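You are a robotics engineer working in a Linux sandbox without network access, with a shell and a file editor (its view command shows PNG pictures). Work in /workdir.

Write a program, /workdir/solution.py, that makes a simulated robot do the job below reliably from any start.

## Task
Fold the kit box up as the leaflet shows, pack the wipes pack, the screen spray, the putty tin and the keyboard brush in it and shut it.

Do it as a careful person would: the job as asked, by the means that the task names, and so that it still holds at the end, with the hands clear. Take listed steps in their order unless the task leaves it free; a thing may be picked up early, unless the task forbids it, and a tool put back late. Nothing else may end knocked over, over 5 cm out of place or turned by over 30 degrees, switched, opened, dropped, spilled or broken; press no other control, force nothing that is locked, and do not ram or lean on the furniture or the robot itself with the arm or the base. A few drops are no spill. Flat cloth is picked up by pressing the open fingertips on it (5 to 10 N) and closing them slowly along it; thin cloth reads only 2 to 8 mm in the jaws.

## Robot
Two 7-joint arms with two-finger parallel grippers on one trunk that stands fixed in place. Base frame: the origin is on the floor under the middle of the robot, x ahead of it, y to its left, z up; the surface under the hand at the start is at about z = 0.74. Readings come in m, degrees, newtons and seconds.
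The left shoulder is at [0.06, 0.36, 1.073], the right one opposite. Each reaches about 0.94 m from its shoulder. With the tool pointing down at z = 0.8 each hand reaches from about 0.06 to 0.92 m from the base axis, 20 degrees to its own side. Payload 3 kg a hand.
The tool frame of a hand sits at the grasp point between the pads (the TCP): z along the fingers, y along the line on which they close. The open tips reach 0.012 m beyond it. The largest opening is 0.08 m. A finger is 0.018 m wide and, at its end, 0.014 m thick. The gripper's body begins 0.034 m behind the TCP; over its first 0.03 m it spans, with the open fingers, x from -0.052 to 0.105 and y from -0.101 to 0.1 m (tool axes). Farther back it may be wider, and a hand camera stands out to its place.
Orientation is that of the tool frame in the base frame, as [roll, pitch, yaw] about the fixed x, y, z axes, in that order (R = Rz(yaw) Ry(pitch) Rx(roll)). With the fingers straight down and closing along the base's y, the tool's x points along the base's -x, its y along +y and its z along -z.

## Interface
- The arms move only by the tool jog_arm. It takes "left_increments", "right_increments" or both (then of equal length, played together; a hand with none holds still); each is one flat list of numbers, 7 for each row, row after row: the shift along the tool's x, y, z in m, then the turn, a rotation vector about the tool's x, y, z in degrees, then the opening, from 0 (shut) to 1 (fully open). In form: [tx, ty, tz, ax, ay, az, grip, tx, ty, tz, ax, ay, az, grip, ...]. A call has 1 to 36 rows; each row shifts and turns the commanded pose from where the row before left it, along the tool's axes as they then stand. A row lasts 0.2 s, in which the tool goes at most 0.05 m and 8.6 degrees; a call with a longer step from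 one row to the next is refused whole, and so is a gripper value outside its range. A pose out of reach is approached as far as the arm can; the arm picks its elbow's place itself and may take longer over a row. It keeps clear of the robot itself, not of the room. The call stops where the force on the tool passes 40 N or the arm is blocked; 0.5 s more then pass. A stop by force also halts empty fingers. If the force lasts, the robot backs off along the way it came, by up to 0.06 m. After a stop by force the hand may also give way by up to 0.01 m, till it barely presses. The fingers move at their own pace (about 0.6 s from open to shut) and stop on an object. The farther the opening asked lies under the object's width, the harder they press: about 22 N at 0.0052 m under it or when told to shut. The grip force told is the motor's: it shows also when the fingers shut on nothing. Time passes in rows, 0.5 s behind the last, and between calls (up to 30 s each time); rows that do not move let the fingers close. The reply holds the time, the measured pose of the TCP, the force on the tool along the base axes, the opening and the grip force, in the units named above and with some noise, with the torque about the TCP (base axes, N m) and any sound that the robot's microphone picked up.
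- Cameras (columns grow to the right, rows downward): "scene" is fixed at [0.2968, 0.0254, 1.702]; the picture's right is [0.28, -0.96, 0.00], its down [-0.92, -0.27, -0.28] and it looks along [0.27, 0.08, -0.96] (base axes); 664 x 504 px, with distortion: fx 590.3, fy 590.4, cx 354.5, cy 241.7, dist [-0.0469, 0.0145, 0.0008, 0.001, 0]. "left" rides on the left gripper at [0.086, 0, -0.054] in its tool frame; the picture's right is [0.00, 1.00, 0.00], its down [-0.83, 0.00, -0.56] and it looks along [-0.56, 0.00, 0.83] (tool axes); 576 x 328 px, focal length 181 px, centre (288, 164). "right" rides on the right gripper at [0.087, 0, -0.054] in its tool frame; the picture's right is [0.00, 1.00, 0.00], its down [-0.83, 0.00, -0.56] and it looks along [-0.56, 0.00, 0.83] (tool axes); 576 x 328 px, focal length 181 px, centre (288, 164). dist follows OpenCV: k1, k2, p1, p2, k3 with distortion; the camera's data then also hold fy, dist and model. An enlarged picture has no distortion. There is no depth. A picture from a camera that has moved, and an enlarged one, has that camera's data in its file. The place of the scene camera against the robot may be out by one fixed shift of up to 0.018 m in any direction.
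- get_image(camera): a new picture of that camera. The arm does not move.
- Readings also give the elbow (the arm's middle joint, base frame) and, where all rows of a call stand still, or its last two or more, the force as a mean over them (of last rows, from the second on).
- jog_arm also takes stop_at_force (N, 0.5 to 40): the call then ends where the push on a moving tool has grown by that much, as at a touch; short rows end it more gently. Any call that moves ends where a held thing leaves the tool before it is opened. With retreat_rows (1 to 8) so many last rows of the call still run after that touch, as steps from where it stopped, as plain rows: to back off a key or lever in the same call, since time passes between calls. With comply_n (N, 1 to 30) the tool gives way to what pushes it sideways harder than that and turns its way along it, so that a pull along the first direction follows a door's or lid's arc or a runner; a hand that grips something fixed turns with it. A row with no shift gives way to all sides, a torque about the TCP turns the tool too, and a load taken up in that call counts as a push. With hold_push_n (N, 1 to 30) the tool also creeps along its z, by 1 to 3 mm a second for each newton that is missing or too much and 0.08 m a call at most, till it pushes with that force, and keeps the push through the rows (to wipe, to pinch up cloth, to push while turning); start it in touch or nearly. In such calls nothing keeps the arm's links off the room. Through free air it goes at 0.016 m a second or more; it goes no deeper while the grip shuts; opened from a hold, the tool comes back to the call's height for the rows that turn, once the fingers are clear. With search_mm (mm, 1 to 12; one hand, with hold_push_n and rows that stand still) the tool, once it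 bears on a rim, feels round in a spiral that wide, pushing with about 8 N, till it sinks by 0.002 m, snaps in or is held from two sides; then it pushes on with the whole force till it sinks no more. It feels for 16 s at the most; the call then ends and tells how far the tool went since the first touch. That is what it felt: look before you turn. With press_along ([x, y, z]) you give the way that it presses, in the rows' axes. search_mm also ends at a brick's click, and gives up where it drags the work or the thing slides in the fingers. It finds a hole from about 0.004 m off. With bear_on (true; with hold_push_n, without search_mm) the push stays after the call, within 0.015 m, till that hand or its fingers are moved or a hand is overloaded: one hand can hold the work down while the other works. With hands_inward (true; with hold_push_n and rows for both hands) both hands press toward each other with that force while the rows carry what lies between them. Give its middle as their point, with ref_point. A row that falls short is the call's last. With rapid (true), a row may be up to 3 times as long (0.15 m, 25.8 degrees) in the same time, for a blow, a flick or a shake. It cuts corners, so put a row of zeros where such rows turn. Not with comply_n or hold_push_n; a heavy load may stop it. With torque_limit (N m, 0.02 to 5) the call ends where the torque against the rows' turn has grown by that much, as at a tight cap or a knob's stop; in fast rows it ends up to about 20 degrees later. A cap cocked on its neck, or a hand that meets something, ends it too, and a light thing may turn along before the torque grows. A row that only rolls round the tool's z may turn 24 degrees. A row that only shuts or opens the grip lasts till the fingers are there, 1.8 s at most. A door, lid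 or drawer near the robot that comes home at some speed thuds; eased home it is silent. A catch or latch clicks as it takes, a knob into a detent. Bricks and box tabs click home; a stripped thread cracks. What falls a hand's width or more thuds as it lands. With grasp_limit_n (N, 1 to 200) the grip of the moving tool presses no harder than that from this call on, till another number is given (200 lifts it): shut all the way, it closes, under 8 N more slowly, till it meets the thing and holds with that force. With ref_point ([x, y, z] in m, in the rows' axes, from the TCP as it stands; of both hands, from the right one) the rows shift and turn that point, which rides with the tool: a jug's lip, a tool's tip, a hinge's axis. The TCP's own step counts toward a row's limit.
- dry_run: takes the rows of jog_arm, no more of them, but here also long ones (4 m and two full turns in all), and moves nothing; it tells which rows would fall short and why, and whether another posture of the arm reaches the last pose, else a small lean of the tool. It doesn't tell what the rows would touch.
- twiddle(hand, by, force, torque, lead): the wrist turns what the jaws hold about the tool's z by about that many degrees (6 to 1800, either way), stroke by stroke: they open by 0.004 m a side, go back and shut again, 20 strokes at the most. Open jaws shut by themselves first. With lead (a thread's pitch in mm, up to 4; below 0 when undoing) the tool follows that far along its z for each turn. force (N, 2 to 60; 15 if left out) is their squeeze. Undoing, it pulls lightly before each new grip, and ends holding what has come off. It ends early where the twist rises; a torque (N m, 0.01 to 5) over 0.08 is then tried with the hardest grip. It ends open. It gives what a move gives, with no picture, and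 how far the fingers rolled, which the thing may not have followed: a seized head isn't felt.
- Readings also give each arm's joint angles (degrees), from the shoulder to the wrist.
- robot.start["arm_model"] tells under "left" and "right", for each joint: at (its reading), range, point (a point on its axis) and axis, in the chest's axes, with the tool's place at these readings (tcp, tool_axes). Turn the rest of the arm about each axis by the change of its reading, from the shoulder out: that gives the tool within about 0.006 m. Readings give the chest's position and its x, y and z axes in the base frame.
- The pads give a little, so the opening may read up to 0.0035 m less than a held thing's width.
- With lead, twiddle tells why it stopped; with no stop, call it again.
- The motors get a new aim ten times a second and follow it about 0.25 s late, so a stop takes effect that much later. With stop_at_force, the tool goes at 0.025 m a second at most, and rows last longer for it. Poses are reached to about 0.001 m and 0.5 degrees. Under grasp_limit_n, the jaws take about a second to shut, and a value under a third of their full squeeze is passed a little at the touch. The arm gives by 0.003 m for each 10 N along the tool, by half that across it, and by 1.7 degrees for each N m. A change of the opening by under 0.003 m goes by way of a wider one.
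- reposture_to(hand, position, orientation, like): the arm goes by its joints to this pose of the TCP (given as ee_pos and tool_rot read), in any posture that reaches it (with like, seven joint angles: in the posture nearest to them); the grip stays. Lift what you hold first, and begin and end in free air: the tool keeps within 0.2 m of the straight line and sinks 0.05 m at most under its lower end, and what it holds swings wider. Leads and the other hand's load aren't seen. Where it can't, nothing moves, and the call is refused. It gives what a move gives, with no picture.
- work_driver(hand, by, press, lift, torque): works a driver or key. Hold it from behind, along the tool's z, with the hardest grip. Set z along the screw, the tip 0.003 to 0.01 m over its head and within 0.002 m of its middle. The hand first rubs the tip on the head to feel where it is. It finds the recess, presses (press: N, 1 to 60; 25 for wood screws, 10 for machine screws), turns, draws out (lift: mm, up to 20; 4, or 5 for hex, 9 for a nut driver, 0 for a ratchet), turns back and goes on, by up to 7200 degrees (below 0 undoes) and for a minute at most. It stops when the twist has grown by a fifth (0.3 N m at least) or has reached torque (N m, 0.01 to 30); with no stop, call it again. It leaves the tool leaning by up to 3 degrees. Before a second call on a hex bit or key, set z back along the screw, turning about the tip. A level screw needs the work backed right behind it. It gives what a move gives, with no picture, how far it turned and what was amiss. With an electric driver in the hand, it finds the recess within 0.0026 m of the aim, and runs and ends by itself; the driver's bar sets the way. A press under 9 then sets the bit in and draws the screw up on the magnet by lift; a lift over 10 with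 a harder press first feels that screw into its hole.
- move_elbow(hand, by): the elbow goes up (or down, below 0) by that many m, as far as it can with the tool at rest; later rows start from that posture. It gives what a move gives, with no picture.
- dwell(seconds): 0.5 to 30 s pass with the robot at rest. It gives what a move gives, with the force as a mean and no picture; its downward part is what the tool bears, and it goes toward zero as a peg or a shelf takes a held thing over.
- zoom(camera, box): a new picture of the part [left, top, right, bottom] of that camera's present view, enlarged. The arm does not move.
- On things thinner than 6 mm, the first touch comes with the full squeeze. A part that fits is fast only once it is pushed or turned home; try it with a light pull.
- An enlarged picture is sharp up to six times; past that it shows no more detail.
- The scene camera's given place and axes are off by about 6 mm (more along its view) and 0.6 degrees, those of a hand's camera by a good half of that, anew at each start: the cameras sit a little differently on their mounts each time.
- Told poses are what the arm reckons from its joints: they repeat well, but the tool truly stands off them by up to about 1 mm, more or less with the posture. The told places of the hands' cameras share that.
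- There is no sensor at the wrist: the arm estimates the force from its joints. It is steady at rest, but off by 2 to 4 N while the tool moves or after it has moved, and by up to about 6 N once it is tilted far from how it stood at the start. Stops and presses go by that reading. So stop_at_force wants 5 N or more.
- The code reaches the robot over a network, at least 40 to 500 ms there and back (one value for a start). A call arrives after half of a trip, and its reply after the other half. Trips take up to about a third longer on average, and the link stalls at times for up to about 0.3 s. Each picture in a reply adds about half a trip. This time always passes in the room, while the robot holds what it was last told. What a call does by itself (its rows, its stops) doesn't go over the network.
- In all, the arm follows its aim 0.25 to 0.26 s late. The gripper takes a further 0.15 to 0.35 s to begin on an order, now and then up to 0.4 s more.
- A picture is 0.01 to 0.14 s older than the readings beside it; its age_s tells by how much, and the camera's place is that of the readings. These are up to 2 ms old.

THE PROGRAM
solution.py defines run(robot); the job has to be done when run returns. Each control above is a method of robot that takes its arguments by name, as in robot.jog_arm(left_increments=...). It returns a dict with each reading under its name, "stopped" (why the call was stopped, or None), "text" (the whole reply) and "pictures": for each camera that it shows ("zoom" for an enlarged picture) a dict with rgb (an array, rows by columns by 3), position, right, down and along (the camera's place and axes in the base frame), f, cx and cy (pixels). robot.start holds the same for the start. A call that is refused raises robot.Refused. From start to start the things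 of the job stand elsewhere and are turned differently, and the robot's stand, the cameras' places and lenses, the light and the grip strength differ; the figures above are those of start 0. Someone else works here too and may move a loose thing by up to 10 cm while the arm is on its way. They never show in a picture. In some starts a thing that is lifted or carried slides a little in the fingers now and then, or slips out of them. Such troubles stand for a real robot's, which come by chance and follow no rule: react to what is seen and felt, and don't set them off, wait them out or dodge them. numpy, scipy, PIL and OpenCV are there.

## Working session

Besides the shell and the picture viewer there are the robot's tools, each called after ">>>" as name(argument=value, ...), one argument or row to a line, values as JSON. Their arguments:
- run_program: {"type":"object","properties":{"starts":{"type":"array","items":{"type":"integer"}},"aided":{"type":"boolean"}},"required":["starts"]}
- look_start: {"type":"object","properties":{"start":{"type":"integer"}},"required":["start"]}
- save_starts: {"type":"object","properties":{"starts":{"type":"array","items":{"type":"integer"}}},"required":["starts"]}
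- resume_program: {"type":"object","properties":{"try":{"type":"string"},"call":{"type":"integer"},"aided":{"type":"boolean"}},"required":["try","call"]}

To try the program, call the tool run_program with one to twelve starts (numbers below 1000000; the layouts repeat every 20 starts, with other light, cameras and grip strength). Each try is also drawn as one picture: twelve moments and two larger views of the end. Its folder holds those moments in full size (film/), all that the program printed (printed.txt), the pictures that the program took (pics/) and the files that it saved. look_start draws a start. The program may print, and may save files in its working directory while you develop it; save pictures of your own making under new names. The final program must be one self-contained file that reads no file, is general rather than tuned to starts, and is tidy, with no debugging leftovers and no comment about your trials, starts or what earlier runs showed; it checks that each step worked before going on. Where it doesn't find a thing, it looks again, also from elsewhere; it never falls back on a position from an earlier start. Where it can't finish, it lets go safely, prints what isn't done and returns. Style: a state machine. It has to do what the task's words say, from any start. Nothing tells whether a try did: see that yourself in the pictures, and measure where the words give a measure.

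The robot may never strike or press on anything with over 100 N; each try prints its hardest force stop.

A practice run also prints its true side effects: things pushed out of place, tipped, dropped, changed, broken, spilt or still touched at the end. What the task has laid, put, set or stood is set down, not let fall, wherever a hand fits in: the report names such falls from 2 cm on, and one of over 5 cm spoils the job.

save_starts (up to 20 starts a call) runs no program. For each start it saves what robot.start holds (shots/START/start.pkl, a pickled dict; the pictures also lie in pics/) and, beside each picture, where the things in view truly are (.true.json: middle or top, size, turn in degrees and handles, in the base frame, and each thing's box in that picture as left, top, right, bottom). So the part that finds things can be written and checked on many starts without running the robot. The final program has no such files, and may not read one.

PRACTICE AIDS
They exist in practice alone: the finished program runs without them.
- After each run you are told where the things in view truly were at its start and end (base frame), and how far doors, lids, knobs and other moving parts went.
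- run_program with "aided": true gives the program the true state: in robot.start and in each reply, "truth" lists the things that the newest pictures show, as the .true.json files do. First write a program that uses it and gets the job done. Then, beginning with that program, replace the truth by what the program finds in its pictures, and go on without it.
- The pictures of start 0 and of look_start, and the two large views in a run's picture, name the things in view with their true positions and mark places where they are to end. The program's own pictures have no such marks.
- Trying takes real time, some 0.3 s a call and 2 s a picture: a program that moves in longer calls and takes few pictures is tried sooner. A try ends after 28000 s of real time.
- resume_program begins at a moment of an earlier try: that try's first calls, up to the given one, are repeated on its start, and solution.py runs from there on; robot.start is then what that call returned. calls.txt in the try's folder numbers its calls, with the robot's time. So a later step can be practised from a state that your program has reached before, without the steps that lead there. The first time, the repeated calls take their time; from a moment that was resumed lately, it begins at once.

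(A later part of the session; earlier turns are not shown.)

>>> run_program(
  starts=[8,9,11,13],
  aided=true,
)

```text
start 8: the program ran to its end; ended at 681 s after 371 calls; force stops 0; side effects: none; picture: runs/088_start8/film.png
truly, at the start (base frame, m): kit box middle [0.433, -0.017, 0.741], turned 15.0 degrees; wipes pack middle [0.66, 0.134, 0.75], turned 96.0 degrees; kit box inside top [0.432, -0.015, 0.743], turned 15.0 degrees; screen spray middle [0.61, 0.242, 0.75], turned 168.0 degrees; putty tin middle [0.66, -0.122, 0.75], turned -165.0 degrees; keyboard brush middle [0.652, 0.004, 0.749], turned -122.0 degrees; kit box right lid wing middle [0.466, 0.216, 0.741], turned to 0.0 degrees (shut 90.0, open 0.0); kit box lid middle [0.376, 0.188, 0.741], turned to -0.0 degrees (shut 90.0, open 0.0); kit box lid flap middle [0.35, 0.283, 0.741], turned to 0.0 degrees (shut 90.0, open 0.0); kit box right back ear middle [0.504, 0.115, 0.741], turned to 0.0 degrees (shut 90.0, open 0.0); kit box back wall middle [0.404, 0.088, 0.741], turned to -0.0 degrees (shut 90.0, open 0.0); kit box right front ear middle [0.561, -0.095, 0.741], turned to -0.0 degrees (shut 90.0, open 0.0); kit box left lid wing middle [0.285, 0.166, 0.741], turned to 0.0 degrees (shut 90.0, open 0.0); kit box inner wall middle [0.476, -0.175, 0.741], turned to 0.0 degrees (shut 90.0, open 0.0); kit box wall top middle [0.469, -0.149, 0.741], turned to -0.0 degrees (shut 90.0, open 0.0); kit box front wall middle [0.461, -0.122, 0.741], turned to -0.0 degrees (shut 90.0, open 0.0)
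truly, at the end (base frame, m): kit box inside top [0.507, -0.142, 0.743], turned -8.0 degrees; kit box wall top middle [0.496, -0.224, 0.791], turned to 89.1 degrees (shut 90.0, open 0.0); kit box lid middle [0.508, -0.139, 0.787], turned to 92.1 degrees (shut 90.0, open 0.0); kit box inner wall middle [0.497, -0.22, 0.766], turned to 90.1 degrees (shut 90.0, open 0.0); kit box front wall middle [0.496, -0.227, 0.766], turned to 89.4 degrees (shut 90.0, open 0.0); kit box left lid wing middle [0.433, -0.131, 0.768], turned to 87.8 degrees (shut 90.0, open 0.0); kit box left side middle [0.429, -0.133, 0.766], turned to 89.5 degrees (shut 90.0, open 0.0); kit box right side middle [0.586, -0.154, 0.766], turned to 89.5 degrees (shut 90.0, open 0.0); kit box back wall middle [0.518, -0.06, 0.766], turned to 90.4 degrees (shut 90.0, open 0.0); folded teal t-shirt middle [0.514, -0.429, 0.769], turned -89.0 degrees; folded teal t-shirt middle [0.519, -0.422, 0.75], turned -91.0 degrees; box leaflet middle [0.858, 0.02, 0.873], turned -87.0 degrees
truly, parts that move: kit box right lid wing turns from 90 (shut) to 0 (open) degrees: 0 at the start, -0.1 to 172 on the way, 92.9 at the end; kit box lid turns from 90 (shut) to 0 (open) degrees: -0 at the start, -2.9 to 92.1 on the way, 92.1 at the end; kit box lid flap turns from 90 (shut) to 0 (open) degrees: 0 at the start, -0.1 to 172 on the way, 98.2 at the end; kit box right back ear turns from 90 (shut) to 0 (open) degrees: 0 at the start, -37 to 172 on the way, 87.1 at the end; kit box back wall turns from 90 (shut) to 0 (open) degrees: -0 at the start, -3.2 to 90.5 on the way, 90.4 at the end; kit box right front ear turns from 90 (shut) to 0 (open) degrees: -0 at the start, -36.5 to 138.4 on the way, 89.6 at the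 end; kit box left lid wing turns from 90 (shut) to 0 (open) degrees: 0 at the start, 0 to 95.9 on the way, 87.8 at the end; kit box inner wall turns from 90 (shut) to 0 (open) degrees: 0 at the start, 0 to 108.5 on the way, 90.1 at the end

su0 pb15 ssw15 fsw53 ffe66 sfw84 rfw101 lfw106 mr123 fbe139 slf158 clf208(gap18) rbw227 pt246 pt258 cp264 pt267 pt279 cp285 pt288 pt300 cp306 pt309 pt321 cp327 tts330 sl343 cl368

start 9: the program ran to its end; ended at 652 s after 365 calls; force stops 0; side effects: none; picture: runs/088_start9/film.png
truly, at the start (base frame, m): kit box middle [0.545, -0.061, 0.741], turned 32.0 degrees; wipes pack middle [0.768, -0.113, 0.75], turned 76.0 degrees; kit box inside top [0.544, -0.059, 0.743], turned 32.0 degrees; screen spray middle [0.656, 0.221, 0.75], turned 176.0 degrees; putty tin middle [0.758, -0.241, 0.75], turned -95.0 degrees; keyboard brush middle [0.799, 0.189, 0.749], turned -65.0 degrees; kit box wall top middle [0.617, -0.177, 0.741], turned to -0.0 degrees (shut 90.0, open 0.0); kit box inner wall middle [0.631, -0.2, 0.741], turned to -0.0 degrees (shut 90.0, open 0.0); kit box front wall middle [0.602, -0.153, 0.741], turned to -0.0 degrees (shut 90.0, open 0.0); kit box left front ear middle [0.515, -0.209, 0.741], turned to -0.0 degrees (shut 90.0, open 0.0); kit box right front ear middle [0.691, -0.1, 0.741], turned to -0.0 degrees (shut 90.0, open 0.0); kit box left side middle [0.457, -0.115, 0.741], turned to 0.0 degrees (shut 90.0, open 0.0); kit box right side middle [0.633, -0.006, 0.741], turned to -0.0 degrees (shut 90.0, open 0.0); kit box right lid wing middle [0.511, 0.172, 0.741], turned to 0.0 degrees (shut 90.0, open 0.0); kit box right back ear middle [0.576, 0.086, 0.741], turned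 to 0.0 degrees (shut 90.0, open 0.0); kit box lid middle [0.433, 0.12, 0.741], turned to -0.0 degrees (shut 90.0, open 0.0)
truly, at the end (base frame, m): kit box inside top [0.521, -0.139, 0.743], turned -7.0 degrees; kit box wall top middle [0.511, -0.221, 0.791], turned to 88.2 degrees (shut 90.0, open 0.0); kit box lid middle [0.521, -0.136, 0.787], turned to 92.1 degrees (shut 90.0, open 0.0); kit box inner wall middle [0.511, -0.217, 0.767], turned to 91.0 degrees (shut 90.0, open 0.0); kit box front wall middle [0.51, -0.224, 0.766], turned to 89.4 degrees (shut 90.0, open 0.0); kit box left lid wing middle [0.446, -0.129, 0.768], turned to 87.8 degrees (shut 90.0, open 0.0); kit box left side middle [0.442, -0.131, 0.766], turned to 89.5 degrees (shut 90.0, open 0.0); kit box right side middle [0.599, -0.15, 0.766], turned to 90.0 degrees (shut 90.0, open 0.0); kit box back wall middle [0.53, -0.057, 0.766], turned to 90.4 degrees (shut 90.0, open 0.0); folded teal t-shirt middle [0.614, -0.479, 0.769], turned -89.0 degrees; folded teal t-shirt middle [0.619, -0.473, 0.75], turned -91.0 degrees; box leaflet middle [0.98, 0.007, 0.873], turned -80.0 degrees
truly, parts that move: kit box wall top turns from 90 (shut) to 0 (open) degrees: -0 at the start, -0 to 96.6 on the way, 88.2 at the end; kit box inner wall turns from 90 (shut) to 0 (open) degrees: -0 at the start, -0 to 109.6 on the way, 91 at the end; kit box front wall turns from 90 (shut) to 0 (open) degrees: -0 at the start, -0 to 90.5 on the way, 89.4 at the end; kit box left front ear turns from 90 (shut) to 0 (open) degrees: -0 at the start, -30.2 to 140.6 on the way, 89.6 at the end; kit box right front ear turns from 90 (shut) to 0 (open) degrees: -0 at the start, -45.4 to 137.2 on the way, 89.6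 at the end; kit box left side turns from 90 (shut) to 0 (open) degrees: 0 at the start, -0.1 to 148.9 on the way, 89.5 at the end; kit box right side turns from 90 (shut) to 0 (open) degrees: -0 at the start, -0 to 152.7 on the way, 90 at the end; kit box right lid wing turns from 90 (shut) to 0 (open) degrees: 0 at the start, 0 to 172 on the way, 92.5 at the end

su0 pb15 ssw15 fsw53 ffe66 sfw85 rfw101 lfw106 mr120 fbe136 slf156 clf203(gap18) rbw222 pt242 pt254 cp260 pt263 pt275 cp281 pt284 pt296 cp302 pt305 pt317 cp323 tts326 sl338 cl362

start 11: the program ran to its end; ended at 685 s after 385 calls; force stops 0; side effects: none; picture: runs/088_start11/film.png
truly, at the start (base frame, m): kit box middle [0.533, -0.03, 0.741], turned 18.0 degrees; wipes pack middle [0.704, 0.112, 0.75], turned 78.0 degrees; kit box inside top [0.532, -0.029, 0.743], turned 18.0 degrees; screen spray middle [0.809, 0.251, 0.75], turned 80.0 degrees; putty tin middle [0.741, -0.087, 0.75], turned 48.0 degrees; keyboard brush middle [0.762, 0.02, 0.749], turned 140.0 degrees; kit box inner wall middle [0.583, -0.187, 0.741], turned to 0.0 degrees (shut 90.0, open 0.0); folded teal t-shirt middle [0.564, -0.429, 0.769], turned -89.0 degrees; kit box wall top middle [0.574, -0.161, 0.741], turned to -0.0 degrees (shut 90.0, open 0.0); folded teal t-shirt middle [0.569, -0.423, 0.75], turned -91.0 degrees; kit box front wall middle [0.566, -0.134, 0.741], turned to -0.0 degrees (shut 90.0, open 0.0); kit box right front ear middle [0.665, -0.104, 0.741], turned to -0.0 degrees (shut 90.0, open 0.0); kit box right lid wing middle [0.557, 0.203, 0.741], turned to 0.0 degrees (shut 90.0, open 0.0); kit box left front ear middle [0.467, -0.166, 0.741], turned to -0.0 degrees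 (shut 90.0, open 0.0); kit box lid flap middle [0.439, 0.266, 0.741], turned to 0.0 degrees (shut 90.0, open 0.0); kit box lid middle [0.469, 0.172, 0.741], turned to 0.0 degrees (shut 90.0, open 0.0)
truly, at the end (base frame, m): kit box inside top [0.539, -0.039, 0.743], turned -8.0 degrees; kit box wall top middle [0.528, -0.121, 0.791], turned to 88.5 degrees (shut 90.0, open 0.0); kit box lid middle [0.539, -0.036, 0.787], turned to 92.1 degrees (shut 90.0, open 0.0); kit box inner wall middle [0.528, -0.117, 0.766], turned to 90.7 degrees (shut 90.0, open 0.0); kit box front wall middle [0.527, -0.124, 0.766], turned to 89.4 degrees (shut 90.0, open 0.0); kit box left lid wing middle [0.464, -0.028, 0.768], turned to 87.8 degrees (shut 90.0, open 0.0); kit box left side middle [0.46, -0.03, 0.766], turned to 89.5 degrees (shut 90.0, open 0.0); kit box right side middle [0.617, -0.051, 0.766], turned to 89.5 degrees (shut 90.0, open 0.0); kit box back wall middle [0.55, 0.043, 0.766], turned to 90.4 degrees (shut 90.0, open 0.0); folded teal t-shirt middle [0.564, -0.429, 0.769], turned -89.0 degrees; folded teal t-shirt middle [0.569, -0.423, 0.75], turned -91.0 degrees; box leaflet middle [0.929, 0.001, 0.873], turned -89.0 degrees
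truly, parts that move: kit box inner wall turns from 90 (shut) to 0 (open) degrees: 0 at the start, 0 to 109 on the way, 90.7 at the end; kit box wall top turns from 90 (shut) to 0 (open) degrees: -0 at the start, -0 to 97.8 on the way, 88.5 at the end; kit box front wall turns from 90 (shut) to 0 (open) degrees: -0 at the start, -0 to 90.8 on the way, 89.4 at the end; kit box right front ear turns from 90 (shut) to 0 (open) degrees: -0 at the start, -33.8 to 138.7 on the way, 89.6 at the end; kit box right lid wing turns from 90 (shut) to 0 (open) degrees: 0 at the start, 0 to 172 on the way, 92.8 at the end; kit box left front ear turns from 90 (shut) to 0 (open) degrees: -0 at the start, -44.4 to 142.4 on the way, 89.6 at the end; kit box lid flap turns from 90 (shut) to 0 (open) degrees: 0 at the start, -0.1 to 172 on the way, 98.1 at the end; kit box lid turns from 90 (shut) to 0 (open) degrees: 0 at the start, -2.7 to 92.1 on the way, 92.1 at the end

su0 pb15 ssw15 fsw55 ffe68 sfw87 rfw104 lfw109 mr128 fbe144 slf162 clf209(gap17) rbw230 pt250 pt274 cp280 pt283 pt295 cp301 pt304 pt316 cp322 pt325 pt337 cp343 tts346 sl358 cl382

start 13: the program ran to its end; ended at 661 s after 392 calls; force stops 1, the hardest at 40 N; side effects: none; picture: runs/088_start13/film.png
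truly, at the start (base frame, m): kit box middle [0.544, -0.06, 0.741], turned 17.0 degrees; wipes pack middle [0.734, 0.011, 0.75], turned -109.0 degrees; kit box inside top [0.543, -0.058, 0.743], turned 17.0 degrees; screen spray middle [0.721, 0.133, 0.75], turned 156.0 degrees; putty tin middle [0.684, -0.306, 0.75], turned 141.0 degrees; keyboard brush middle [0.746, -0.214, 0.749], turned 121.0 degrees; kit box inner wall middle [0.591, -0.217, 0.741], turned to 0.0 degrees (shut 90.0, open 0.0); kit box wall top middle [0.583, -0.191, 0.741], turned to -0.0 degrees (shut 90.0, open 0.0); kit box left front ear middle [0.476, -0.195, 0.741], turned to -0.0 degrees (shut 90.0, open 0.0); kit box front wall middle [0.575, -0.164, 0.741], turned to -0.0 degrees (shut 90.0, open 0.0); kit box right front ear middle [0.675, -0.136, 0.741], turned to -0.0 degrees (shut 90.0, open 0.0); kit box left side middle [0.445, -0.09, 0.741], turned to -0.0 degrees (shut 90.0, open 0.0); kit box lid middle [0.483, 0.143, 0.741], turned to 0.0 degrees (shut 90.0, open 0.0); kit box right lid wing middle [0.572, 0.173, 0.741], turned to 0.0 degrees (shut 90.0, open 0.0); kit box lid flap middle [0.455, 0.238, 0.741], turned to -0.0 degrees (shut 90.0, open 0.0); kit box left lid wing middle [0.393, 0.12, 0.741], turned to 0.0 degrees (shut 90.0, open 0.0)
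truly, at the end (base frame, m): kit box inside top [0.518, -0.131, 0.743], turned -11.0 degrees; kit box wall top middle [0.502, -0.212, 0.791], turned to 87.4 degrees (shut 90.0, open 0.0); kit box inner wall middle [0.503, -0.208, 0.767], turned to 91.7 degrees (shut 90.0, open 0.0); kit box lid middle [0.519, -0.128, 0.787], turned to 92.1 degrees (shut 90.0, open 0.0); kit box front wall middle [0.501, -0.215, 0.766], turned to 89.4 degrees (shut 90.0, open 0.0); kit box left lid wing middle [0.444, -0.116, 0.768], turned to 87.8 degrees (shut 90.0, open 0.0); kit box right lid wing middle [0.59, -0.144, 0.768], turned to 92.4 degrees (shut 90.0, open 0.0); kit box left side middle [0.44, -0.117, 0.766], turned to 89.5 degrees (shut 90.0, open 0.0); kit box right side middle [0.595, -0.148, 0.766], turned to 89.5 degrees (shut 90.0, open 0.0); kit box back wall middle [0.534, -0.05, 0.766], turned to 90.4 degrees (shut 90.0, open 0.0); folded teal t-shirt middle [0.564, -0.579, 0.769], turned -89.0 degrees; box leaflet middle [0.92, -0.047, 0.873], turned -84.0 degrees; folded teal t-shirt middle [0.569, -0.573, 0.75], turned -91.0 degrees
truly, parts that move: kit box inner wall turns from 90 (shut) to 0 (open) degrees: 0 at the start, 0 to 110.3 on the way, 91.7 at the end; kit box wall top turns from 90 (shut) to 0 (open) degrees: -0 at the start, -0 to 97.2 on the way, 87.4 at the end; kit box left front ear turns from 90 (shut) to 0 (open) degrees: -0 at the start, -25.4 to 138.5 on the way, 89.6 at the end; kit box front wall turns from 90 (shut) to 0 (open) degrees: -0 at the start, -0 to 90.5 on the way, 89.4 at the end; kit box right front ear turns from 90 (shut) to 0 (open) degrees: -0 at the start, -54.4 to 138.8 on the way, 89.6 at the end; kit box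 left side turns from 90 (shut) to 0 (open) degrees: -0 at the start, -0.1 to 147 on the way, 89.5 at the end; kit box lid turns from 90 (shut) to 0 (open) degrees: 0 at the start, -2.6 to 92.1 on the way, 92.1 at the end; kit box right lid wing turns from 90 (shut) to 0 (open) degrees: 0 at the start, -0.1 to 172 on the way, 92.4 at the end
crease lid flaps: a move ended early: stopped in row 3 (right hand): the force on the tool passed its limit at 40 N (the readings are from after the stop); the commanded pose is now the measured one
TROUBLE crease_lid_flaps a move ended early: stopped in row 3 (right hand): the force on the tool passed its limit at 40 N (the readings are from after the stop); the commanded pose is now the measured one
su0 pb15 ssw15 fsw56 ffe69 sfw88 rfw106 lfw111 mr128 fbe144 slf163 clf211!(gap19) ts232 clf235 rbw245 pt265 pt277 cp283 pt286 pt302 cp308 pt311 pt323 cp329 pt332 pt344 cp350 tts353 sl365 cl389
```

```bash
cd /workdir && wc -l src/*.py && cat mk.sh && cat src/a_base.py && cat src/c_arms.py
```

```text
  168 src/a_base.py
  236 src/b_vision.py
  202 src/c_arms.py
  241 src/d_things.py
  954 src/e_job.py
 1801 total
#!/bin/bash
# mk.sh 'practice arguments' [extra file]
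cd /workdir; cat src/*.py dev/rec.py $2 > solution.py; printf "\n\ndef run(robot):\n    practice(robot, $1)\n" >> solution.py; python3 -m py_compile solution.py && date
"""Folds the kit box, packs the wipes, spray, putty and brush into it and shuts it.

Lengths are in mm and angles in degrees. In the box frame the origin lies on the table under the
middle of the base, y runs toward the lid, x away from the robot and z up.
"""
import contextlib
import math
import re
from collections import Counter, namedtuple

import cv2
import numpy as np
from scipy.optimize import least_squares
from scipy.spatial.transform import Rotation

HANDS = ('left', 'right')
TABLE = 740.0
X, Y, Z = np.eye(3)


class Trouble(Exception):
    """A step did not turn out as it should."""


# ---------------------------------------------------------------------------------- geometry

def vec(*values):
    return np.array(values, float)


def unit(v):
    return np.asarray(v, float) / np.linalg.norm(v)


def cs(angle):
    return math.cos(math.radians(angle)), math.sin(math.radians(angle))


def wrap(angle, period=360.0):
    return (angle + period / 2) % period - period / 2


def rot(axis, angle):
    x, y, z = unit(axis)
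    c, s = cs(angle)
    cross = np.array([[0, -z, y], [z, 0, -x], [-y, x, 0]])
    return np.eye(3) + s * cross + (1 - c) * cross @ cross


def from_rotvec(v):
    return Rotation.from_rotvec(v, degrees=True).as_matrix()


def to_rotvec(R):
    return Rotation.from_matrix(R).as_rotvec(degrees=True)


def upright(heading):
    """Tool axes with the fingers straight down and the camera toward the heading."""
    return rot(Z, heading) @ np.diag([1.0, -1.0, -1.0])


# ------------------------------------------------------------------------------- the blank

CARD = 3.0
SIDE_X, SIDE_LEN, EAR_Y = 78.8, 49.5, 80.7
FRONT_Y, FRONT_LEN, ROLL_LEN = -84.0, 49.2, 102.0
BACK_Y, BACK_LEN, LID_LEN = 84.0, 49.0, 158.0
WING_X, WING_LEN = 74.5, 40.0
FLAP_Y, FLAP_LEN = 291.0, 40.0
SIDES = {1: 'far', -1: 'near'}

Panel = namedtuple('Panel', 'parent crease outward outline')


def blank_panels():
    """The panels of the flat blank, parents first."""
    def panel(parent, crease, outward, outline):
        return Panel(parent, vec(*crease, CARD / 2), vec(*outward, 0), np.array(outline, float))

    def both_halves(half):
        return half + [(-x, y) for x, y in reversed(half)]

    panels = {
        'base': panel(None, (0, 0), (0, 1), both_halves([(SIDE_X, FRONT_Y), (SIDE_X, BACK_Y)])),
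        'front': panel('base', (0, FRONT_Y), (0, -1), both_halves([(80, FRONT_Y), (80, -133.2)])),
        'rim': panel('front', (0, -133.2), (0, -1), both_halves([(77, -133.2), (77, -139.9)])),
        'inner': panel('rim', (0, -139.9), (0, -1), both_halves([(76.5, -139.9), (73, -187)])),
        'back': panel('base', (0, BACK_Y), (0, 1), both_halves([(78, BACK_Y), (78, 133)])),
        'lid': panel('back', (0, 133), (0, 1), both_halves([(WING_X, 133), (WING_X, FLAP_Y)])),
        'flap': panel('lid', (0, FLAP_Y), (0, 1), both_halves([(69.5, FLAP_Y), (58, 331)])),
    }
    for s, side in SIDES.items():
        def half(points):
            return [(s * x, y) for x, y in points]

        wall = f'{side} wall'
        panels[wall] = panel('base', (s * SIDE_X, 0), (s, 0), half(
            [(SIDE_X, -EAR_Y), (128.3, -EAR_Y), (128.3, EAR_Y), (SIDE_X, EAR_Y)]))
        panels[f'{side} front ear'] = panel(wall, (0, -EAR_Y), (0, -1), half(
            [(81.5, -EAR_Y), (126.4, -EAR_Y), (126.4, -120), (116.5, -140), (81.5, -140)]))
        panels[f'{side} back ear'] = panel(wall, (0, EAR_Y), (0, 1), half(
            [(81.5, EAR_Y), (126.2, EAR_Y), (126.2, 116.5), (116, 136.5), (81.5, 136.5)]))
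        panels[f'{side} wing'] = panel('lid', (s * WING_X, 0), (s, 0), half(
            [(WING_X, 139.3), (90.5, 147.5), (100, 158), (108, 171), (114.7, 186), (114.7, 269.5), (WING_X, 284.5)]))
        panels[f'{side} tab'] = panel('inner', (0, -187), (0, -1), half(
            [(26, -187), (60, -187), (58, -190), (28, -190)]))
    return panels


PANELS = blank_panels()


class Box:
    """Where the box is believed to be and how far each crease is folded."""

    def __init__(self, x, y, yaw, hand=1, folds=None):
        self.x, self.y, self.yaw, self.hand = x, y, yaw, hand
        self.folds = dict(folds or dict.fromkeys(PANELS, 0.0))
        self.origin = vec(x, y, TABLE)
        self.axes = rot(Z, yaw) @ np.diag([1.0, hand, 1.0])

    def value(self, name):
        return self.folds[name] if name in PANELS else getattr(self, name)

    def changed(self, values):
        place = [values.get(name, getattr(self, name)) for name in ('x', 'y', 'yaw')]
        return Box(*place, self.hand, {name: values.get(name, a) for name, a in self.folds.items()})

    def world(self, point):
        return self.origin + np.asarray(point, float) @ self.axes.T

    def local(self, point):
        return (np.asarray(point, float) - self.origin) @ self.axes

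    def placements(self):
        """For each panel the turn and shift that take it from the flat blank into the room."""
        placed = {'base': (self.axes, self.origin)}
        for name, panel in PANELS.items():
            if panel.parent:
                R, p = placed[panel.parent]
                fold = rot((panel.outward[1], -panel.outward[0], 0), self.folds[name])
                placed[name] = (R @ fold, p + R @ (panel.crease - fold @ panel.crease))
        return placed

    def solids(self, names=PANELS):
        """The corners of each panel in the room."""
        placed = self.placements()
        return [SLABS[name] @ placed[name][0].T + placed[name][1] for name in names]


def prism(outline, height):
    return np.array([(x, y, z) for z in (0, height) for x, y in outline], float)


def rim_samples(outline, spacing=5.0):
    """Points along an outline, each with the direction of its edge."""
    points, directions = [], []
    for a, b in zip(outline, np.roll(outline, -1, axis=0)):
        count = int(np.linalg.norm(b - a) / spacing)
        for i in range(count):
            points.append(vec(*(a + (b - a) * (i + 0.5) / count), 0))
            directions.append(vec(*unit(b - a), 0))
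    return np.array(points), np.array(directions)


SLABS = {name: prism(panel.outline, CARD) for name, panel in PANELS.items()}
RIMS = {name: rim_samples(panel.outline) for name, panel in PANELS.items()}


# -------------------------------------------------------------------------------------- arms

Pose = namedtuple('Pose', 'p R opening', defaults=(None, None, None))
TIP = vec(0, 0, 12)
FINGER_WIDTH, FINGER_THICKNESS, FULL_OPENING = 17.2, 14.3, 80.0
ELBOW_OUT = 50.0
ROWS = 36


class Chain:
    """The kinematics of one arm."""

    def __init__(self, hand, start):
        model = start['arm_model'][hand]
        self.side = 1 if hand == 'left' else -1
        self.chest = (np.array(start['chest axes']).T, np.array(start['chest position']) * 1000)
        self.joints = list(zip(np.array(model['axis']), np.array(model['point']) * 1000, model['at']))
        self.tool = (np.array(model['tcp']) * 1000, np.array(model['tool_axes']).T)
        self.limits = np.array(model['range']).T
        self.shoulder = self.forward(model['at'])[1][0]

    def forward(self, angles):
        """The tool's pose, and a point on and the direction of each joint's axis."""
        R, p = self.chest
        points, axes = [], []
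        for (axis, point, reading), angle in zip(self.joints, angles):
            points.append(R @ point + p)
            axes.append(R @ axis)
            turn = rot(axis, angle - reading)
            R, p = R @ turn, p + R @ (point - turn @ point)
        return Pose(R @ self.tool[0] + p, R @ self.tool[1]), points, axes

    def elbow_circle(self, points):
        """How far the elbow is swung outward from its highest place, and the rise of its circle."""
        line = unit(points[4] - points[0])
        up = unit(Z - line * line[2])
        high, out = (points[3] - points[0]) @ up, (points[3] - points[0]) @ np.cross(up, line) * self.side
        return math.degrees(math.atan2(out, high)), math.hypot(out, high) * up[2]

    def solve(self, pose):
        """Joint angles for a pose with the elbow swung out."""
        def misses(angles):
            tool, points, _ = self.forward(angles)
            return np.r_[tool.p - pose.p, 2 * to_rotvec(pose.R.T @ tool.R),
                         0.2 * (self.elbow_circle(points)[0] - ELBOW_OUT)]

        heading = wrap(math.degrees(math.atan2(-pose.R[1, 0], -pose.R[0, 0])) * self.side + 90) - 90
        low, high = self.limits[0] + 4, self.limits[1] - 4
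        low[1] = 8
        guess = np.clip([-40, ELBOW_OUT, 75, 130, -ELBOW_OUT, 50, 5 + ELBOW_OUT + heading], low + 1, high - 1)
        return least_squares(misses, guess, bounds=(low, high), max_nfev=40).x

    def parts(self, angles, tool, opening):
        """Capsules (two ends and a radius) that enclose the arm and its hand."""
        _, points, axes = self.forward(angles)
        shoulder, elbow, wrist = points[0], points[3], points[4]
        back, across = axes[4] * np.sign(axes[4] @ (elbow - wrist)), -axes[5]
        hand = [((0, 0, -240), (0, 0, -120), 46), ((0, 75, -64), (0, -75, -64), 31),
                ((88, 0, -56), (50, 0, -80), 19), ((-41, 0, -50), (-41, 0, -80), 16)]
        hand += [((0, s * (opening / 2 + 7), 2), (0, s * (opening / 2 + 18), -32), 13) for s in (1, -1)]
        return [(shoulder, elbow, 75), (wrist + 360 * back, wrist + 240 * back, 60),
                (wrist + 200 * back + 75 * across, wrist + 90 * across, 35),
                (wrist - 20 * across, wrist + 80 * across, 50), (wrist, tool.p - 207 * tool.R[:, 2], 48)
                ] + [(tool.p + tool.R @ a, tool.p + tool.R @ b, radius) for a, b, radius in hand]


class Arms:
    """Moves the arms through way points given in the base frame."""

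    def __init__(self, robot):
        self.robot = robot
        self.reading = robot.start
        self.chains = {hand: Chain(hand, robot.start) for hand in HANDS}
        self.aim = {hand: self.pose(hand) for hand in HANDS}
        self.clicks = 0
        self.carrying = False

    def call(self, control, **arguments):
        try:
            reply = getattr(self.robot, control)(**arguments)
        except self.robot.Refused as refusal:
            raise Trouble(f'{control} was refused: {refusal}') from refusal
        if 'left_ee_pos' in reply:
            self.reading = reply
        self.clicks += sum(line.count('click') for line in reply['text'].splitlines() if 'heard' in line)
        return reply

    def pose(self, hand):
        R = Rotation.from_euler('xyz', self.reading[f'{hand}_tool_rot'], degrees=True).as_matrix()
        return Pose(np.array(self.reading[f'{hand}_ee_pos']) * 1000, R, min(self.opening(hand), FULL_OPENING))

    def opening(self, hand):
        return self.reading[f'{hand}_width'] * 1000

    def force(self, hand):
        return np.array(self.reading[f'{hand}_ft_force'])

    def angles(self, hand):
        return self.reading[f'{hand}_joint angles']

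    def parts(self):
        return [part for hand in HANDS
                for part in self.chains[hand].parts(self.angles(hand), self.pose(hand), self.opening(hand))]

    def take_aim(self, hand):
        """Takes the measured pose as the one that further steps start from."""
        self.aim[hand] = self.pose(hand)._replace(opening=self.aim[hand].opening)

    def settle(self, hand):
        """Corrects the aim of a free hand for the drift that many relative steps add up to."""
        self.aim[hand] = self.aim[hand]._replace(p=self.pose(hand).p)

    def shifted(self, hand, shift, opening=None):
        return Pose(self.aim[hand].p + shift, None, opening)

    def plan_rows(self, paths, step, turn):
        """Cuts the paths into the same number of short steps for each hand."""
        rows = {hand: [self.aim[hand]] for hand in paths}
        for i in range(max(map(len, paths.values()))):
            legs = {}
            for hand, path in paths.items():
                now = rows[hand][-1]
                goal = Pose(*(old if new is None else new for old, new in zip(now, path[min(i, len(path) - 1)])))
                legs[hand] = (now, goal.p - now.p, to_rotvec(now.R.T @ goal.R), goal.opening)
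            count = max(math.ceil(max(np.linalg.norm(shift) / step, np.linalg.norm(spin) / turn, 1) - 1e-6)
                        for _, shift, spin, _ in legs.values())
            for hand, (now, shift, spin, opening) in legs.items():
                rows[hand] += [Pose(now.p + shift * k / count, now.R @ from_rotvec(spin * k / count), opening)
                               for k in range(1, count + 1)]
        return rows

    def move(self, paths, step=40.0, turn=8.0, rest=0, **options):
        """Plays the hands' paths together; a row goes at most step mm and turn degrees."""
        rows = {hand: poses + poses[-1:] * rest for hand, poses in self.plan_rows(paths, step, turn).items()}
        while len(next(iter(rows.values()))) > 1:
            increments = {
                f'{hand}_increments': [
                    float(value) for a, b in zip(poses, poses[1:ROWS + 1])
                    for value in (*(a.R.T @ (b.p - a.p) / 1000), *to_rotvec(a.R.T @ b.R), b.opening / FULL_OPENING)]
                for hand, poses in rows.items()}
            reply = self.call('jog_arm', **increments, **options)
            self.aim.update({hand: poses[:ROWS + 1][-1] for hand, poses in rows.items()})
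            if not reply['stopped'] and 'out of reach' not in reply['text']:
                rows = {hand: poses[ROWS:] for hand, poses in rows.items()}
                continue
            for hand in paths:
                self.take_aim(hand)
            if 'left the tool' not in (reply['stopped'] or '') or self.carrying:
                raise Trouble(f"a move ended early: {reply['stopped'] or 'out of reach'}")
            row = int(re.search(r'stopped in row (\d+)', reply['text']).group(1))
            rows = self.plan_rows({hand: poses[row:] for hand, poses in rows.items()}, step, turn)

    def lower(self, hand, pose, force=7):
        """Goes down to a pose, or until the hand meets something; tells how far over the pose it ended."""
        try:
            self.move({hand: [pose]}, step=4, stop_at_force=force)
        except Trouble:
            self.take_aim(hand)
        return self.aim[hand].p[2] - pose.p[2]

    def grip(self, hand, opening):
        self.move({hand: [Pose(opening=opening)]}, rest=1)

    def swing(self, hand, pose):
        """Goes by the joints to a pose in free air, arriving with the elbow swung out."""
        angles = self.chains[hand].solve(pose)
        reply = self.call('reposture_to', hand=hand, position=(pose.p / 1000).tolist(), like=angles.tolist(),
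                          orientation=Rotation.from_matrix(pose.R).as_euler('xyz', degrees=True).tolist())
        self.take_aim(hand)
        if reply['stopped']:
            raise Trouble(f"a swing ended early: {reply['stopped']}")

    def spread(self, *hands):
        """Swings the elbows of free hands out again, which keeps the two wrists apart."""
        for hand in hands or HANDS:
            self.settle(hand)
            chain, pose = self.chains[hand], self.aim[hand]
            swivel, rise = chain.elbow_circle(chain.forward(self.angles(hand))[1])
            if 4 < swivel < 0.8 * ELBOW_OUT:
                self.call('move_elbow', hand=hand, by=rise * (cs(ELBOW_OUT)[0] - cs(swivel)[0]) / 1000)
            elif swivel <= 4:
                high = pose._replace(p=vec(*pose.p[:2], max(pose.p[2], TABLE + 200)))
                with contextlib.suppress(Trouble):
                    self.move({hand: [high]})
                outward = (pose.p - chain.shoulder) * (1, 1, 0)
                self.swing(hand, high._replace(p=high.p + unit(outward) * max(0, 380 - np.linalg.norm(outward))))
                self.move({hand: [pose._replace(p=vec(*self.aim[hand].p[:2], pose.p[2] + 60)), pose]})

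    def press(self, hand, force, travel=8.0, direction=-Z, give=0.3):
        """Goes on in a direction until the hand bears with this force; tells whether it met something."""
        idle, first = self.force(hand), self.aim[hand].p
        for _ in range(12):
            borne = (idle - self.force(hand)) @ direction
            if abs(borne - force) < max(1.5, 0.12 * force):
                return True
            if borne < 2 and (self.aim[hand].p - first) @ direction > travel:
                return False
            advance = min(6.0, give * (force - borne) + (1.0 if borne < 2 else 0))
            self.move({hand: [self.shifted(hand, advance * direction)]}, step=2, rest=1)
        return (idle - self.force(hand)) @ direction > force / 2
```

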